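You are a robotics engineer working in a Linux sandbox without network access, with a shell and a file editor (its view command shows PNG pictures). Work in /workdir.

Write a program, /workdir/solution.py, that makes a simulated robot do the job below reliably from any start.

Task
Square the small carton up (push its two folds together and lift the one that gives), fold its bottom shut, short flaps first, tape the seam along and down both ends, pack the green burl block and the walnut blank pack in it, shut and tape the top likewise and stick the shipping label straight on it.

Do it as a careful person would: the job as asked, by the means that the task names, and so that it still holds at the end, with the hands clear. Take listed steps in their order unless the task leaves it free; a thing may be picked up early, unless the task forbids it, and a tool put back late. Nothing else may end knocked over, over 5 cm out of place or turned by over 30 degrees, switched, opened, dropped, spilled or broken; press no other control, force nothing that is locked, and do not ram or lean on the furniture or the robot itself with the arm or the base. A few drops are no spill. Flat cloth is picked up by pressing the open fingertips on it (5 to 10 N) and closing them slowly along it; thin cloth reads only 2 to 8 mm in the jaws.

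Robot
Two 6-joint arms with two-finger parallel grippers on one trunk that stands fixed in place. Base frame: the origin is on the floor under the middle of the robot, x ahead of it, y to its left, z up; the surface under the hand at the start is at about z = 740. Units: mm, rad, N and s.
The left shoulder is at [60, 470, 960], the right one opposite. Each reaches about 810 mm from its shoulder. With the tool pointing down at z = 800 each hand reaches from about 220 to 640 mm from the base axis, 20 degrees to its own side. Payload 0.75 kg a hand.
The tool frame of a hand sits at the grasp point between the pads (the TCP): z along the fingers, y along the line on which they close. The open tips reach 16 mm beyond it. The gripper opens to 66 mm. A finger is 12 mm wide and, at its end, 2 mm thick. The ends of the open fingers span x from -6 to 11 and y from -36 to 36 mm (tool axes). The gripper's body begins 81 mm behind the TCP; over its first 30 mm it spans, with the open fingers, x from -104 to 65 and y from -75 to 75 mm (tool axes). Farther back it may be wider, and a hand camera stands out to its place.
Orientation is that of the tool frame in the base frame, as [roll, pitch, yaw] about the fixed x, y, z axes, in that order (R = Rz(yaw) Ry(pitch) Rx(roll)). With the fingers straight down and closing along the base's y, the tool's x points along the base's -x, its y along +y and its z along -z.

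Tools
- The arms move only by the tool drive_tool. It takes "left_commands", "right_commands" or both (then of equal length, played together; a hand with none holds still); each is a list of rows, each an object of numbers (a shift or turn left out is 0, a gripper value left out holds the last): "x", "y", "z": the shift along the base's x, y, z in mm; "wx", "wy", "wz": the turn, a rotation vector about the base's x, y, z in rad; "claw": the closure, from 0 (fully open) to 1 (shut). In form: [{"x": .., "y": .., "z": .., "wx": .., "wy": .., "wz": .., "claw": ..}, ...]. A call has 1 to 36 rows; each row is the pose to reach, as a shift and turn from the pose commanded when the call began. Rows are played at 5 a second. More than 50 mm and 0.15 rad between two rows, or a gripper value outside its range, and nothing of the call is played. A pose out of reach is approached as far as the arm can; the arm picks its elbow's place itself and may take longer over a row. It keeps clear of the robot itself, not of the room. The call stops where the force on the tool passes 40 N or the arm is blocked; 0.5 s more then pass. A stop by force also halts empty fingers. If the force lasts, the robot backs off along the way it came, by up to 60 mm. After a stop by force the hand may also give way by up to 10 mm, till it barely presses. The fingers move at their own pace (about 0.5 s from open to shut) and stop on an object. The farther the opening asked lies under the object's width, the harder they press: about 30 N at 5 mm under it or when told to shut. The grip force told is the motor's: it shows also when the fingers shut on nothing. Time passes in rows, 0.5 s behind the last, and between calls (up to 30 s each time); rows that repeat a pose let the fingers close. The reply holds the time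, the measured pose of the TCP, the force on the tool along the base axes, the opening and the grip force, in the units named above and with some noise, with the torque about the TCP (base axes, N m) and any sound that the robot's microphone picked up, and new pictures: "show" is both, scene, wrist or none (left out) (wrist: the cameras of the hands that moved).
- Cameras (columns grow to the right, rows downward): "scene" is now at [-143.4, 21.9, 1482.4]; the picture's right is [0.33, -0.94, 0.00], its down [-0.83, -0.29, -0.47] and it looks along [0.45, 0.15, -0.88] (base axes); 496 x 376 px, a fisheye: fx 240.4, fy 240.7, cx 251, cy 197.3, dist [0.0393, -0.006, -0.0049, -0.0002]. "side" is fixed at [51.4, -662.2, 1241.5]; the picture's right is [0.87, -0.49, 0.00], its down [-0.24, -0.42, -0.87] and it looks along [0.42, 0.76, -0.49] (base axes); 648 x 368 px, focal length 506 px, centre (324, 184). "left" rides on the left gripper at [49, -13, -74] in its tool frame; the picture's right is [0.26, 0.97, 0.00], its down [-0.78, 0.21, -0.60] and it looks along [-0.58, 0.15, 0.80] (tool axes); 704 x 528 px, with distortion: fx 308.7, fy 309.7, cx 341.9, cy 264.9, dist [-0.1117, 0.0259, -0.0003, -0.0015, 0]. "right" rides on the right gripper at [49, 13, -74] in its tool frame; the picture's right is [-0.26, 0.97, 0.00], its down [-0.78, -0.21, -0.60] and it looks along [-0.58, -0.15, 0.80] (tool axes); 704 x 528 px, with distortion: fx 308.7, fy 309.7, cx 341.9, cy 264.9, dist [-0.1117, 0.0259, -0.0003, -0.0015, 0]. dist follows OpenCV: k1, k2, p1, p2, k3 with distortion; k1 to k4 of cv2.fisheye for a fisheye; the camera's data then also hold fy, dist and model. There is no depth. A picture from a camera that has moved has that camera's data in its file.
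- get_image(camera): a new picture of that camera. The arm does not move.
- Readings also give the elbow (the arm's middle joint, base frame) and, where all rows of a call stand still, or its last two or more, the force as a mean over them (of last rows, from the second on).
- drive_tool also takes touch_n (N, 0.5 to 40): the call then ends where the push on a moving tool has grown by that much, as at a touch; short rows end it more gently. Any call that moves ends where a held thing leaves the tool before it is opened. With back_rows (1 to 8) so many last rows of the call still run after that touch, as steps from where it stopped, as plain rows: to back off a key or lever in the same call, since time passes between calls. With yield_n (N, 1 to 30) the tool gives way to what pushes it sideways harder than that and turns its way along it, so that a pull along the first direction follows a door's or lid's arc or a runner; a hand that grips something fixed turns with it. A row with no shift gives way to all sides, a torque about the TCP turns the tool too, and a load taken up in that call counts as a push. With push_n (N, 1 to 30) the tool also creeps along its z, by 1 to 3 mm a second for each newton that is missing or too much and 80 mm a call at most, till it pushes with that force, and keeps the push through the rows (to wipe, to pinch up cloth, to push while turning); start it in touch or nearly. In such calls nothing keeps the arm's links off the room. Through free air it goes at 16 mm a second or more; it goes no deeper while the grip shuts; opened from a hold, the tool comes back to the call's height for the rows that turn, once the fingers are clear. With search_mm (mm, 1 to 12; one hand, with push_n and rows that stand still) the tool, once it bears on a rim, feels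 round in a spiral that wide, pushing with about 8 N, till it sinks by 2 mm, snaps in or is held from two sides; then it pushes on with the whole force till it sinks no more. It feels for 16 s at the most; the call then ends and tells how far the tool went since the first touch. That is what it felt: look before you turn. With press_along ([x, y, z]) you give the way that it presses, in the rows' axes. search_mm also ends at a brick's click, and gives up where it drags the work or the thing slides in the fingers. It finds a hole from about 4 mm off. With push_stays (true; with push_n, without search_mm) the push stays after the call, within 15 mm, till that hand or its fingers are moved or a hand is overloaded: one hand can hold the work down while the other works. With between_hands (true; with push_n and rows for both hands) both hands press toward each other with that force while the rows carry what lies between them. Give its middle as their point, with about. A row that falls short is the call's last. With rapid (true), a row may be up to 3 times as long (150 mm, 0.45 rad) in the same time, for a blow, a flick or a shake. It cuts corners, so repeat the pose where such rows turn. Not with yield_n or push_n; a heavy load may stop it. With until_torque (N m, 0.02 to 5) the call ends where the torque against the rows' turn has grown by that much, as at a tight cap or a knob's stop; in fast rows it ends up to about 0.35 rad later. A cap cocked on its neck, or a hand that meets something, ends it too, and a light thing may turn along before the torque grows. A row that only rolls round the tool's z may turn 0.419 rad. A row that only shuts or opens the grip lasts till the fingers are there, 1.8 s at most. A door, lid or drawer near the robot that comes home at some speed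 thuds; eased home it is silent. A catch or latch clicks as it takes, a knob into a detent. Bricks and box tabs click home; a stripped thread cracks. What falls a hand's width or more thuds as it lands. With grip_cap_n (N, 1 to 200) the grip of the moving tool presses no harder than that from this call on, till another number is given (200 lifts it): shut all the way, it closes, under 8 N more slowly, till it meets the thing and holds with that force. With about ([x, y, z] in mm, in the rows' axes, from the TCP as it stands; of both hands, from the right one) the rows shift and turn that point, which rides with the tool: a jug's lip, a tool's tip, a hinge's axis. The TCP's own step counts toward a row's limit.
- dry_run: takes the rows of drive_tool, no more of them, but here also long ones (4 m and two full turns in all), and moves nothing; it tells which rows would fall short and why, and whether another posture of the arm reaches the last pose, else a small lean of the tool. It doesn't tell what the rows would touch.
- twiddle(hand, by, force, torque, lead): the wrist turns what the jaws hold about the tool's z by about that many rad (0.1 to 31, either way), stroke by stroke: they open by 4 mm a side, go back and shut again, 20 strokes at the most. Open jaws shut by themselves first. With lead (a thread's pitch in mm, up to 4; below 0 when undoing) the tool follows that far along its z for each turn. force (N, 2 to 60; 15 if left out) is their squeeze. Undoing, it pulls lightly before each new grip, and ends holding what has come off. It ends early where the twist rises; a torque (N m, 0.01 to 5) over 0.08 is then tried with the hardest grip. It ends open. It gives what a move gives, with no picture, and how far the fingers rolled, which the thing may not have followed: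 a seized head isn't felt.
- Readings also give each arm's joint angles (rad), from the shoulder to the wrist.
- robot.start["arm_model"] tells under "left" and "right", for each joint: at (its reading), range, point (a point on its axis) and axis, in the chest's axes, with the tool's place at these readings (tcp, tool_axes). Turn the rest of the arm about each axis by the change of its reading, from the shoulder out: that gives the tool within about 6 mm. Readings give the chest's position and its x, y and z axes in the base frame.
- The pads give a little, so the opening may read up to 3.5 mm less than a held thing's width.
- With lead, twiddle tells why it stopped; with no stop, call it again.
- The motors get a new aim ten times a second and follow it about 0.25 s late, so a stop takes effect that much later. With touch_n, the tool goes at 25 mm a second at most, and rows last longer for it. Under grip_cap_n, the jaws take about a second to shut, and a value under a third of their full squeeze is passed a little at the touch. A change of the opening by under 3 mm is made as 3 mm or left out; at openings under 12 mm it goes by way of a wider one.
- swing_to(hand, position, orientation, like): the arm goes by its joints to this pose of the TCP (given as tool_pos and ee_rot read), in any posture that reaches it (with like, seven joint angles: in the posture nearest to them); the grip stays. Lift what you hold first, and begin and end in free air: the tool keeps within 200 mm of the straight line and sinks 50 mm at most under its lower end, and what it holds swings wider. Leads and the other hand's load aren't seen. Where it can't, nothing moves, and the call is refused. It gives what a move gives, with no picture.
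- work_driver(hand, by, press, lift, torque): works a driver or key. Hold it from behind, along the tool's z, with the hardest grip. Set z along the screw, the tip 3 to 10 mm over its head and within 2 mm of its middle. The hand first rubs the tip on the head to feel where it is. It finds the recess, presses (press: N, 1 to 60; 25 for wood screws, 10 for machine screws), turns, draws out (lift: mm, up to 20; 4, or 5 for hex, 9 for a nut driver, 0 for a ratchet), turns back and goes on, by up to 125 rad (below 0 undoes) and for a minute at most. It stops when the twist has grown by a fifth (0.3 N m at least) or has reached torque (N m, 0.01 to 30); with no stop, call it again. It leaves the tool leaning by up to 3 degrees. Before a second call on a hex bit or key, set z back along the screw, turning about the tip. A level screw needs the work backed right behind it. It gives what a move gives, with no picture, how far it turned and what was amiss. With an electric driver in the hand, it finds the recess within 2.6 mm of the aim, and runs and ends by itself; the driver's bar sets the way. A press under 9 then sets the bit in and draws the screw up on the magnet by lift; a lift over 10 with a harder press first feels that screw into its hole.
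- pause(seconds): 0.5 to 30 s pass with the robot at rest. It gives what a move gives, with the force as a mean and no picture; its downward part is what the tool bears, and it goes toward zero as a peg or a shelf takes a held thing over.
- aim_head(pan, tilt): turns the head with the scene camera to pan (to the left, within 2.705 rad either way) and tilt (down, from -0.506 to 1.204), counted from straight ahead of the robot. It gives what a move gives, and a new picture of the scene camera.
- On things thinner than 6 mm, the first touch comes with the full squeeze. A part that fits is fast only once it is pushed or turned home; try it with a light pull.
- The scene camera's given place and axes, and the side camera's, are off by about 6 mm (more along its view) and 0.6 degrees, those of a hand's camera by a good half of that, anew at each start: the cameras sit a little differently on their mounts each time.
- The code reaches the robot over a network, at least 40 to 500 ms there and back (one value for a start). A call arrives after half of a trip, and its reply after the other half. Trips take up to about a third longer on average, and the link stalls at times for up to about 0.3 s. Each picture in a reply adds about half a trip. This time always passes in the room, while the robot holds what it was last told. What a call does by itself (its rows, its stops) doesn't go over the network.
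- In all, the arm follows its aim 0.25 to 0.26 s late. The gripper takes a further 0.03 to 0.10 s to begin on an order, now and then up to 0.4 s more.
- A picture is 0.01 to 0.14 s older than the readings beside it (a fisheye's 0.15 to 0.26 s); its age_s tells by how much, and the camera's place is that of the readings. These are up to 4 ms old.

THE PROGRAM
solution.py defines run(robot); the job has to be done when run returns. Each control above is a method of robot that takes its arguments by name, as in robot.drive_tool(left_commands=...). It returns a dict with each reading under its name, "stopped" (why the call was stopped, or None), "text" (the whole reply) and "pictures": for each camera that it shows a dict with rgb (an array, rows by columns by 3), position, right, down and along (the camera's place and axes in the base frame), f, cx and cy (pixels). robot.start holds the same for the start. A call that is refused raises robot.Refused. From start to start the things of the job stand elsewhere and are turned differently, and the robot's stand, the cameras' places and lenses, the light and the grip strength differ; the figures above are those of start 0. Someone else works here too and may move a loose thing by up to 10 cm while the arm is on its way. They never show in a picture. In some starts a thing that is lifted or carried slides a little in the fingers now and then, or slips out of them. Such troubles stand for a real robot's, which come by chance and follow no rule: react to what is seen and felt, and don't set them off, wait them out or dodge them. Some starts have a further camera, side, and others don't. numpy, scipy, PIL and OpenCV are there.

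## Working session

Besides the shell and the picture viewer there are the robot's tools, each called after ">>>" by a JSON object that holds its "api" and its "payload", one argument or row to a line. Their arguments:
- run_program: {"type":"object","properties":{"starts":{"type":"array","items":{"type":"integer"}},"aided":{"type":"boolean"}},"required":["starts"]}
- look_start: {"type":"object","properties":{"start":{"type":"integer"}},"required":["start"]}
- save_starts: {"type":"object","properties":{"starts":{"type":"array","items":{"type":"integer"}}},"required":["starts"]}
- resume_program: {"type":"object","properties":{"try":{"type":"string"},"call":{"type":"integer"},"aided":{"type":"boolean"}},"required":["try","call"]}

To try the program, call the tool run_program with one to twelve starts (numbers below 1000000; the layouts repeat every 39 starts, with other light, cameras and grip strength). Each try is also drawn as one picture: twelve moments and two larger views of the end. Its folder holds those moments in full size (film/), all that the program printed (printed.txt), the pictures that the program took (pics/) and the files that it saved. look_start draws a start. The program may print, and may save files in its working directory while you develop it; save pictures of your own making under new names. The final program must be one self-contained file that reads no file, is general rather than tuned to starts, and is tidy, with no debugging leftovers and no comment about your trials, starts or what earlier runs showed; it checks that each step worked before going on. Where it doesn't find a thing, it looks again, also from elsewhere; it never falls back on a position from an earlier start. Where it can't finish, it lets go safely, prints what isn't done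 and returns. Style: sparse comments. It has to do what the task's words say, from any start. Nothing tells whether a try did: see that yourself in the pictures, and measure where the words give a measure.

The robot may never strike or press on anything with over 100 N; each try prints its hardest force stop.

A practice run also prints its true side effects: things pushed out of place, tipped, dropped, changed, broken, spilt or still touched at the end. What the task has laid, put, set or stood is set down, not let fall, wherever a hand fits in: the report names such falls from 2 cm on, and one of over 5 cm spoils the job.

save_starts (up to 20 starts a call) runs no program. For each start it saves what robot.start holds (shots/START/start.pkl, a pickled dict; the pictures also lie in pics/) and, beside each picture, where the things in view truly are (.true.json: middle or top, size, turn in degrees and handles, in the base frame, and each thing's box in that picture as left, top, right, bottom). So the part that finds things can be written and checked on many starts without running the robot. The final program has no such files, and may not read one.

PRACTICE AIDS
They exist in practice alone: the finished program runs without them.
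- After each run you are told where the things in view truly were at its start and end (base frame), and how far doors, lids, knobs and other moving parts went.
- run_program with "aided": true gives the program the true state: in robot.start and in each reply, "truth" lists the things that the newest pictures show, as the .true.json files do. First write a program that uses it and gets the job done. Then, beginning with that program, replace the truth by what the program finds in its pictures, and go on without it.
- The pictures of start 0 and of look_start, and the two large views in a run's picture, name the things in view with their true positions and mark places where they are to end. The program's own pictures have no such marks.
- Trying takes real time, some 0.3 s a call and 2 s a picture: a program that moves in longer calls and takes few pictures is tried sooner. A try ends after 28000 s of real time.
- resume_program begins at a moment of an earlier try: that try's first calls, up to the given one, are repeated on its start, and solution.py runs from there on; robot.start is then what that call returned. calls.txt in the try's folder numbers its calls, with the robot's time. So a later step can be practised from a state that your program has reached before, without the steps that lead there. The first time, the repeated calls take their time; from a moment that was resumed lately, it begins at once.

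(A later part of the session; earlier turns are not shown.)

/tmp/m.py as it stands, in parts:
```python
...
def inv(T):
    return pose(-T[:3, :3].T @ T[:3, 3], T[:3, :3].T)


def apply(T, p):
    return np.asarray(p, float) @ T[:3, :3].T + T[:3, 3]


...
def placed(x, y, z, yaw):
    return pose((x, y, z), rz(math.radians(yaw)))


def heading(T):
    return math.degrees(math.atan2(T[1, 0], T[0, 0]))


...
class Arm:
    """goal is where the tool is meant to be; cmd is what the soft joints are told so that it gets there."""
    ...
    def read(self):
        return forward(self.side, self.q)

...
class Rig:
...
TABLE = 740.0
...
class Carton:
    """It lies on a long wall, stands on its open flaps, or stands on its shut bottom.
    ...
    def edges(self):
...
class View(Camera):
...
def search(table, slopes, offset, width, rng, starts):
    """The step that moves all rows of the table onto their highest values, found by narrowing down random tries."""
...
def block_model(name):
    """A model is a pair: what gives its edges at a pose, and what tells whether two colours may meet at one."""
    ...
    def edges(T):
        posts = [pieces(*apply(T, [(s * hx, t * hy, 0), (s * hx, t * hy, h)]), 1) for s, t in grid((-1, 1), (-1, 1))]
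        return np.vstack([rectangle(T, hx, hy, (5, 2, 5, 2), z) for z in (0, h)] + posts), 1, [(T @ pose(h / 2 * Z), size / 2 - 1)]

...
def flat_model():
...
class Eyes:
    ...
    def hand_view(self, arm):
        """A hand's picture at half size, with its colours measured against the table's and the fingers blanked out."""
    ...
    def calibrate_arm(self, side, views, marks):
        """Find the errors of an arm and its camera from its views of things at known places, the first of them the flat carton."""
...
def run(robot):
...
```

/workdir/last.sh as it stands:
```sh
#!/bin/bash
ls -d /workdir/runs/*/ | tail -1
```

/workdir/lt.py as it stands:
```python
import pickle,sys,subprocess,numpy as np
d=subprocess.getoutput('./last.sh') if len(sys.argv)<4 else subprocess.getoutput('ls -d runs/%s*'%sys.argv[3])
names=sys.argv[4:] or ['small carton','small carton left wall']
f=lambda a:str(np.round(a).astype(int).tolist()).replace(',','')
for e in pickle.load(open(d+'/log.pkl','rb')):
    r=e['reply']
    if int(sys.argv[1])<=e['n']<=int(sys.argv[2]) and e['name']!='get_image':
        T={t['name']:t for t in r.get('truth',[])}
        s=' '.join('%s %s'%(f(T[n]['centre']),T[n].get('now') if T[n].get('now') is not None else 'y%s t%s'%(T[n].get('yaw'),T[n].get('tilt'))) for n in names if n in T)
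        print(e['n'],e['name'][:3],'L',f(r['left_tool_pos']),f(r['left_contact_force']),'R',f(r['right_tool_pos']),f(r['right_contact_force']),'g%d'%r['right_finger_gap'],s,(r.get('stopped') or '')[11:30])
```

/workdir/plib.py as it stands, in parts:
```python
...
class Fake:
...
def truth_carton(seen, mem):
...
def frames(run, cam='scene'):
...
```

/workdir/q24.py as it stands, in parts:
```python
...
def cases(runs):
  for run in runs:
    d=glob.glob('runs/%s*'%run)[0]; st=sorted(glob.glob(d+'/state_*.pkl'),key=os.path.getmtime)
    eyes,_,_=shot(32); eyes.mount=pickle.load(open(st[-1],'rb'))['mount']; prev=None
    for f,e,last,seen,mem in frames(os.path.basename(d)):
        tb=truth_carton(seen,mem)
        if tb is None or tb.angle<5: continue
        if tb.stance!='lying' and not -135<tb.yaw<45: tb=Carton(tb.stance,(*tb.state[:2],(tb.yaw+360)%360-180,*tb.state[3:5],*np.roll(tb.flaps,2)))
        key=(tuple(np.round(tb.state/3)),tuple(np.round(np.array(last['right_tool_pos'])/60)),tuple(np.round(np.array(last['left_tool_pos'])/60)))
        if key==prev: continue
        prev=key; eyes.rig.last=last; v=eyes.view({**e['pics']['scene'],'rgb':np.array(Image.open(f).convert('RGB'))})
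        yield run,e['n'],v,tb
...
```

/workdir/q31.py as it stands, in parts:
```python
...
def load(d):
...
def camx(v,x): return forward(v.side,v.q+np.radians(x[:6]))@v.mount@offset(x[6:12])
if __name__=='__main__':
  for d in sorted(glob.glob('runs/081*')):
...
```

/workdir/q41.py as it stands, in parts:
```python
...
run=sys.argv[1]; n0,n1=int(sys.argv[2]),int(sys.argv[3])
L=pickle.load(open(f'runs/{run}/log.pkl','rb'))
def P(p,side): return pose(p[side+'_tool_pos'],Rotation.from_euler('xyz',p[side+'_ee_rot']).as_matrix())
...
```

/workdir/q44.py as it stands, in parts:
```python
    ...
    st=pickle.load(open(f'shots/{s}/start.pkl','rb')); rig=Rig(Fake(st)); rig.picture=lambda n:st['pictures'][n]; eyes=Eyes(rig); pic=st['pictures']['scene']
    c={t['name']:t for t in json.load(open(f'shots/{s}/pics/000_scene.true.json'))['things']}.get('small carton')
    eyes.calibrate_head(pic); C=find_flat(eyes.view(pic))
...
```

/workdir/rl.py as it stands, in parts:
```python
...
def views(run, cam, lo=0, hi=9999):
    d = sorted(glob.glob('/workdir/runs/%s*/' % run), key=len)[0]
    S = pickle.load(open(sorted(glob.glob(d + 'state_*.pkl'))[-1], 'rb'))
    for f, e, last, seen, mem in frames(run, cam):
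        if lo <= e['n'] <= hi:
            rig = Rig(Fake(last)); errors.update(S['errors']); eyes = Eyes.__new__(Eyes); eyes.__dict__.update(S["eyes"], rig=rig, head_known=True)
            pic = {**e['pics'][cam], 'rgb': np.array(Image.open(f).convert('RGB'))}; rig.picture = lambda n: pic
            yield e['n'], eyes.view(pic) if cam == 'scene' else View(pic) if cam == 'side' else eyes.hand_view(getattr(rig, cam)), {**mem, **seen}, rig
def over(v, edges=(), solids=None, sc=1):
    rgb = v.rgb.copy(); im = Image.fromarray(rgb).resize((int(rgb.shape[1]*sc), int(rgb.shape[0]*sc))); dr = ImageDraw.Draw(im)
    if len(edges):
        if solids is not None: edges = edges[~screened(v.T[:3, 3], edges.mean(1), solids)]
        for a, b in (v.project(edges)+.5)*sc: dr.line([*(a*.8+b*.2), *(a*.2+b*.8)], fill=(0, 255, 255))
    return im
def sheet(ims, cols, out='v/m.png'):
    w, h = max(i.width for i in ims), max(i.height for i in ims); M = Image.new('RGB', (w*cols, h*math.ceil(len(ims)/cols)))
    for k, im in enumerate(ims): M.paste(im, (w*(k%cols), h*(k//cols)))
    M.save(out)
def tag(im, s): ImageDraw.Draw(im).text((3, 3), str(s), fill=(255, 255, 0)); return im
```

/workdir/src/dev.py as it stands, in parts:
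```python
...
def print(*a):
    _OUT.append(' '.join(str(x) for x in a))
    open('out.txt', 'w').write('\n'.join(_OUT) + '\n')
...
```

```bash
cd /workdir && sed -n '/^== 4/,$p' runs/083_start20/out.txt | grep -v 'slack\|load\|shows\|close' | cut -c1-175 | head -24; echo; python3 lt.py 186 192 083_start32 'red tape gun' | cut -c1-150
```

```text
== 4 fold the bottom shut: call 291 t=536
[294 t548] flap | L e[1 1 -6] F[2 -2 -2] g50 | R e[1 0 -1] F[0 0 0] g2 
[296 t552] see flaps [339 -114 -23 95 0 0 -4 -3 4] 0.75 true flaps [339 -115 -22 96 1 1 0 0 0]
[298 t554] see flaps [351 -116 -23 95 0 2 -3 -3 2] 0.83 true flaps [351 -116 -22 97 1 1 0 0 0]
[301 t557] see flaps [350 -115 -22 95 0 0 -4 -1 1] 0.82 true flaps [351 -116 -22 97 0 1 0 0 0]
[306 t586] short140 | L e[12 0 8] F[10 -5 12] g34 | R e[-5 8 12] F[-12 1 19] g34 flaps [337 -105 -23 92 -1 -1 144 0 143]
[309 t594] see flaps [333 -107 -24 92 0 -1 86 -1 87] 0.83 true flaps [333 -109 -23 92 0 -1 87 0 86]
[313 t601] long90 | L e[4 1 0] F[0 2 18] g28 | R e[4 -2 0] F[0 -3 16] g29 flaps [337 -115 -27 91 -1 90 90 90 90]
[314 t601] see flaps [334 -118 -30 87 0 90 90 90 90] 0.66 true flaps [337 -115 -27 91 -1 90 90 90 90]
[322 t615] see flaps [334 -116 -28 87 0 90 90 90 90] 0.74 true flaps [334 -116 -28 89 -1 90 90 90 91]
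== 5 tape the bottom: call 322 t=615
[334 t638] hover: flaps [334 -117 -28 89 -1 90 90 90 91] | roller [94 -15 28] lean 10 roll -3 | grip [-50 -5 29] phi 42 pry 1 g22 e[-1 0 -4] F[-1 0 -6] M[-1 5 4]
   sight [109 -20 27]
[342 t646] pressed: flaps [334 -117 -28 89 -1 90 91 90 91] | roller [125 6 -62] lean 9 roll -1 | grip [-51 -4 29] phi 42 pry -3 g22 e[6 -1 -5] F[9 2 -3] M[2 -94 11]
   sight [123 -1 -26]
[345 t651] edge: flaps [334 -117 -28 89 -1 90 91 90 91] | roller [95 5 12] lean 13 roll -2 | grip [-53 -6 29] phi 42 pry 0 g22 e[-5 2 -14] F[1 0 -6] M[4 -1 1]
   sight [112 2 7]
[351 t656] on top: flaps [334 -117 -28 89 -1 90 91 90 91] | roller [87 6 10] lean 11 roll 0 | grip [-52 -5 28] phi 42 pry 1 g22 e[2 1 0] F[4 2 5] M[-19 46 0]
   sight [9 -3 7]
[355 t661] half: flaps [333 -117 -28 89 -1 90 91 90 91] | roller [-9 4 11] lean 12 roll -3 | grip [-51 -4 26] phi 41 pry 2 g22 e[1 1 0] F[1 0 6] M[-22 63 7]
  [364] heard: snap
[365 t678] near end: flaps [332 -119 -28 89 -1 90 91 90 91] | roller [-124 -3 -8] lean 8 roll -4 | grip [-50 -2 23] phi 40 pry 2 g22 e[-9 -1 0] F[-2 -1 5] M[-33 64 8]
[371 t692] seated: flaps [334 -119 -28 89 -1 90 91 90 91] | roller [-125 3 -36] lean -55 roll -1 | grip [-35 -6 16] phi 44 pry 6 g23 e[-1 1 -5] F[-10 3 -4] M[3 128 -6]
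[372 t694] near wall: flaps [336 -119 -28 89 -1 90 91 90 91] | roller [-125 1 -80] lean -55 roll -0 | grip [-35 -6 15] phi 44 pry 6 g23 e[0 0 -1] F[-8 -1 -2] M[-7 120 -7]

186 dri L [372 -58 928] [-2 4 25] R [209 -177 1160] [1 2 -3] g21 [218 -183 1119] y-121.0 t87 
187 dri L [424 43 1027] [1 0 -1] R [208 -178 1159] [0 2 -3] g21 [217 -184 1118] y-125.0 t86 
188 dri L [423 43 1027] [0 0 -3] R [450 -580 1104] [-3 2 -6] g21 [460 -596 1056] y-136.0 t86 
189 dri L [423 43 1027] [1 0 -1] R [464 -559 955] [-3 2 -1] g26 [396 -622 857] y-149.0 t46 
190 dri L [423 43 1027] [0 0 -1] R [488 -527 769] [-4 1 1] g21 [424 -645 771] y-126.0 t3 
191 dri L [423 43 1027] [0 -1 -2] R [489 -526 767] [-4 2 5] g21 [424 -644 771] y-126.0 t3 
192 dri L [423 43 1027] [0 -1 -2] R [489 -526 766] [2 0 -2] g49 [423 -644 769] y-126.0 t0 
```

```bash
cd /workdir && cat > tp.py <<'E'
import re,sys,glob
for pat in sys.argv[1:]:
  for f in sorted(glob.glob(f'runs/{pat}*/out.txt')):
    s=open(f).read()
    for m in re.finditer(r'\[(\d+) t\d+\] hover:(.*?)(?=\] hover:|== \d|\Z)',s,re.S):
        t=m[0]; out=[f.split('/')[1].replace('_start','/'),m[1]]
        g=re.search(r'grip (\[.*?\])',t); out.append(g[1] if g else '')
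        l=re.findall(r'load \S+ at (\S+)',t); out.append('wall %.0f'%(138-float(l[-1])) if l else '')
        for k in ('pressed','on top','half','near end','seated','near wall'):
            r=re.search(k+r':.*?roller (\[.*?\]).*? e\[(\S+) ',t)
            if r: out.append(r[1]+r[2])
        out+=re.findall(r'rips (\[.*?\])',t)+re.findall(r'  tape (.*)',t)
        print(*out)
E
python3 tp.py 082 083
```

```text
082/3 176 [-44 -14 36] wall 123 [126 -1 -68]3 [97 0 10]3 [-1 1 11]0 [-102 -6 10]-1 [-124 -15 -26]-1 [-123 -20 -73]1 [2, 2, 1]
082/3 319 [-44 -13 35] wall 116 [125 2 -68]3 [97 5 9]0 [0 -1 9]-2 [-98 1 9]1 [-124 5 -26]-1 [-124 6 -70]0 [2, 3, 1]
083/1 298 [-42 -17 34] wall 120 [125 -9 -62]2 [105 -2 11]4 [11 2 11]2 [-92 1 11]1 [-124 -5 -20]-2 [-124 -3 -67]-1 [2, 3, 1] 1.00 1.00 1.00
083/1 439 [-41 -17 35] wall 123 [126 2 -65]2 [97 7 10]2 [7 1 10]1 [-95 0 9]-1 [-123 6 -20]-3 [-123 7 -62]-1 [2, 3, 1] 1.00 1.00 1.00
083/12 187 [-42 -14 29] wall 114 [126 -4 -68]4 [100 -3 11]3 [3 0 10]-1 [-98 0 11]-1 [-124 -10 -26]-2 [-124 -16 -73]1 [2, 3, 1] 1.00 1.00 1.00
083/14 210 [-38 -13 26] wall 108 [126 -5 -71]4 [96 3 11]0 [0 2 10]-1 [-104 1 10]0 [-124 -4 -24]-1 [-124 -3 -69]0 [2, 4, 1] 0.92 1.00 1.00
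083/20 334 [-50 -5 29] wall 124 [125 6 -62]6 [87 6 10]2 [-9 4 11]1 [-124 -3 -8]-9 [-125 3 -36]-1 [-125 1 -80]0 [2, 4, 1] 0.25 1.00 1.00
083/20 509 [-48 -5 27] 
083/20 629 [-49 -4 32] wall 127 [128 -25 -66]6 [88 -21 10]4 [-8 -23 10]2 [-123 -28 -8]-8 [-122 -26 -32]-2 [-123 -25 -78]-1 [1, 0, 0] 0.00 1.00 1.00
083/22 242 [-42 -16 34] wall 113 [125 0 -66]3 [107 -3 10]3 [9 -1 10]2 [-94 -2 10]0 [-125 -19 -28]-1 [-124 -22 -75]3 [2, 2, 1] 1.00 1.00 1.00
083/29 154 [-35 -13 27] wall 108 [125 1 -62]3 [100 1 10]2 [2 5 11]0 [-98 7 11]0 [-124 9 -25]-1 [-124 10 -68]-1 [2, 5, 1] 0.83 1.00 1.00
083/32 144 [-43 -15 28] wall 112 [125 -3 -66]3 [99 -2 10]2 [4 1 10]2 [-96 4 11]1 [-124 0 -23]-2 [-123 1 -68]0 [2, 3, 1] 1.00 1.00 1.00
```

```bash
cd /workdir && grep -H 'calibrated right' runs/08[23]*/out.txt | sed 's/runs.//; s/.out.txt: *calibrated right//' | cut -c1-170; cat > q46.py <<'E'
from rl import *
ims=[]
for n,v,t,rig in views('083_start20','right',12,400):
    c=t['small carton']
    if n<33: T=placed(342,-2,TABLE,0); ims.append(tag(over(v,flat_model()[0](T)[0]),n))
    elif n>380:
        b=truth_carton(t,t); e,w,s=b.edges(); ims.append(tag(over(v,e,s),n))
sheet(ims,3)
E
python3 q46.py
```

```text
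082_start3 [ 1.4  0.1 -0.3 -5.9  0.3 -2. ] [ 1.   4.8 -1.4] [-1.5 -1.6 -5.4] [68 50 67 23 41] [71 54 76 23 45]
083_start1 [ 0.1  0.1 -0.4  0.8  1.6 -0.9] [ 5.8 -3.1  0.1] [ 0.6 -0.2  1.3] [58 55 61 39 54] [64 62 69 42 61]
083_start12 [-0.1 -0.  -0.1  0.  -1.6 -4.6] [-2.6  1.3 -0.3] [4.3 3.  2.6] [53 45 45 28 48] [62 47 52 33 64]
083_start14 [ 0.9  0.1 -0.2  0.9 -2.9  2.7] [  0.5 -10.4   2. ] [0.7 0.3 2.4] [33 53 35 46 55] [40 53 40 49 61]
083_start20 [-1.3 -0.9  0.6 -1.4  1.6 -2. ] [12.6  8.9 -1.7] [ 0.1 -0.3 -6.5] [42 34 34 24 27] [56 50 63 26 55]
083_start22 [ 1.5  0.4 -0.3 -4.7 -3.  -2.7] [-11.4   2.4   0.7] [ 1.8  0.2 -0.6] [52 48 55 20 28] [63 52 74 28 41]
083_start27 [ 0.7 -0.1 -0.3  0.2 -3.4 -2.5] [-7.5 -6.1  0.3] [-0.6 -4.2 -5.2] [57 54 57 31 47] [68 64 66 37 60]
083_start29 [ 0.7  0.2  0.1 -1.5 -1.6 -0.8] [0.1 0.1 1.1] [1.5 0.2 5. ] [63 53 59 29 57] [70 59 72 29 63]
083_start32 [ 0.6 -0.2 -0.2 -0.4 -1.8  2.1] [-2.2 -3.4 -0.4] [ 0.4 -2.4 -6.4] [57 52 58 32 50] [60 62 72 34 59]
083_start9 [-1.  -0.  -0.3  1.8 -0.9 -0.8] [-3.7  0.9 -0.3] [0.7 2.1 1.7] [56 64 64 31 52] [64 68 71 37 67]
```

View /workdir/v/m.png

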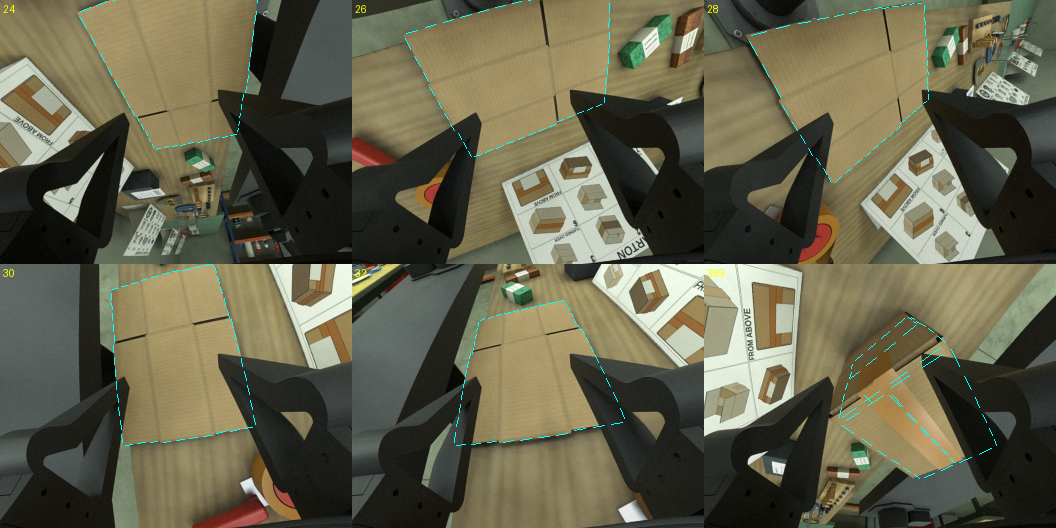

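```bash
cd /workdir && cat > q47.py <<'E'
from rl import *
import sys,re
np.set_printoptions(precision=1,suppress=True,linewidth=200)
def I(a): return str(np.round(a).astype(int).tolist()).replace(',', '')
import plib; plib.I=I; plib.note=lambda *a:print(*a[2:])
def bench(run,side='right',truth=False):
    d=f'runs/{run}/'; S=pickle.load(open(d+'state_1.pkl','rb')); L=pickle.load(open(d+'log.pkl','rb'))
    C=Carton(*S['box']).base; vs=[]
    t0=next(t for e in L for t in e['reply'].get('truth',[]) if t['name']=='small carton')
    if truth: C=placed(*t0['centre'][:2],TABLE,t0['yaw']+90)
    marks=[(flat_model(),C)]+[(block_model(n),A) for n,A in S['job']['blocks'].items()]
    eyes=Eyes.__new__(Eyes); eyes.__dict__.update(S['eyes']); eyes.hand_mounts=dict(eyes.told_mounts)
    for f,e,last,seen,mem in frames(run,side):
        if 11<e['n']<=S['k']:
            eyes.rig=rig=Rig(Fake(last)); pic={**e['pics'][side],'rgb':np.array(Image.open(f).convert('RGB'))}; rig.picture=lambda n:pic
            vs.append(eyes.hand_view(getattr(rig,side)))
    print(run[4:],'C',C[:2,3]-t0['centre'][:2],'%.1f'%(heading(C)-t0['yaw']-90),end=' ')
    eyes.calibrate_arm(side,vs,marks)
    out=[]
    for e in L:
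        r=e['reply']; t=next((t for t in r.get('truth',[]) if t['name']=='red tape gun'),None)
        if side=='right' and t and 'right_tool_pos' in r and 19<r['right_finger_gap']<23 and t['tilt']>60 and r['right_tool_pos'][1]>-300:
            R=Rig.__new__(Rig); R.last=r; a=Arm.__new__(Arm); a.rig,a.side=R,'right'; T=a.read
            out.append(apply(inv(T),t['handles'][0])[1])
    if out: print('     handle y in tool',np.percentile(out,[20,50,80]))
    return vs,marks,eyes
if __name__=='__main__':
    for r in sys.argv[1:]: bench(r)
E
python3 q47.py 083_start20 083_start14 083_start1 083_start29 082_start3
```

```text
start20 C [20.4  0.9] -2.0 [-1.3 -0.9  0.6 -1.4  1.6 -2. ] [12.6  8.9 -1.7] [ 0.1 -0.3 -6.5] [42 34 34 24 27] [56 50 63 26 55]
     handle y in tool [11.  12.  13.1]
start14 C [ 4.5 -0.8] 0.3 [ 0.9  0.1 -0.2  0.9 -2.9  2.7] [  0.5 -10.4   2. ] [0.7 0.3 2.4] [33 53 35 46 55] [40 53 40 49 61]
     handle y in tool [1.8 4.5 7.4]
start1 C [ 1.  -0.3] -0.0 [ 0.1  0.1 -0.4  0.8  1.6 -0.9] [ 5.8 -3.1  0.1] [ 0.6 -0.2  1.3] [58 55 61 39 54] [64 62 69 42 61]
     handle y in tool [-0.5 -0.1  1.1]
start29 C [2.4 1.1] -0.2 [ 0.7  0.2  0.1 -1.5 -1.6 -0.8] [0.1 0.1 1.1] [1.5 0.2 5. ] [63 53 59 29 57] [70 59 72 29 63]
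     handle y in tool [2.4 4.1 6.1]
start3 C [ 3.3 -0.3] -0.4 [ 1.4  0.1 -0.3 -5.9  0.3 -2. ] [ 1.   4.8 -1.4] [-1.5 -1.6 -5.4] [68 50 67 23 41] [71 54 76 23 45]
     handle y in tool [2.2 3.3 5.1]
```

```bash
cd /workdir && ls && wc src/*.py && cat mk.sh
```

```text
__pycache__
an1.py
an2.py
an3.py
an4.py
cal_cmd.pkl
cal_free.pkl
cal_load.pkl
crop.py
ed.py
ex
k1.py
last.sh
lay.py
layouts.pkl
lg.py
lib.py
lt.py
mf.sh
mk.sh
mock.py
mock_extra.py
mockall.sh
mont.py
o.sh
p.sh
pics
plib.py
q1.py
q2.py
q20.py
q21.py
q22.py
q23.py
q24.py
q25.py
q26.py
q27.py
q28.py
q3.py
q30.py
q31.py
q32.py
q33.py
q34.py
q4.py
q40.py
q41.py
q42.py
q43.py
q44.py
q45.py
q46.py
q47.py
q5.py
q6.py
q7.py
q8.py
q9.py
r1.py
r2.py
r3.py
rl.py
rt.py
runs
s.sh
sees.py
shots
solution.py
src
src_ctx10a
src_ctx11a
src_ctx12a
src_ctx6
src_run082
start0
t1.py
t2.py
t3.py
t4.py
t5.py
t6.py
t7.py
t8.py
t9.py
tab.py
tab2.py
tp.py
v
   219   1045   6658 src/a_core.py
   276   1763  13328 src/b_robot.py
    63    559   3378 src/c_carton.py
   149   1063   7933 src/d1_fit.py
   310   2433  16936 src/d2_eyes.py
   119    976   7164 src/dev.py
   642   4381  27926 src/e_moves.py
   515   2483  23002 src/f_job.py
  2293  14703 106325 total
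#!/bin/bash
# mk.sh final | mk.sh SNAPS LAST [RUN STEP] [extra.py via $EX]
cd /workdir; S="src/a_core.py src/b_robot.py src/c_carton.py src/d1_fit.py src/d2_eyes.py src/e_moves.py src/f_job.py"
if [ "$1" = final ]; then cat $S | grep -Ev '^\s*(note|state|[a-z]?snap)\(' > solution.py
else R=None; [ -n "$3" ] && R="'$(ls -d /workdir/runs/$3*)/state_$4.pkl'"
 (cat $S src/dev.py $EX; echo "SNAPS, LAST, RESUME = $1, $2, $R") > solution.py; fi
python3 -m py_compile solution.py
```

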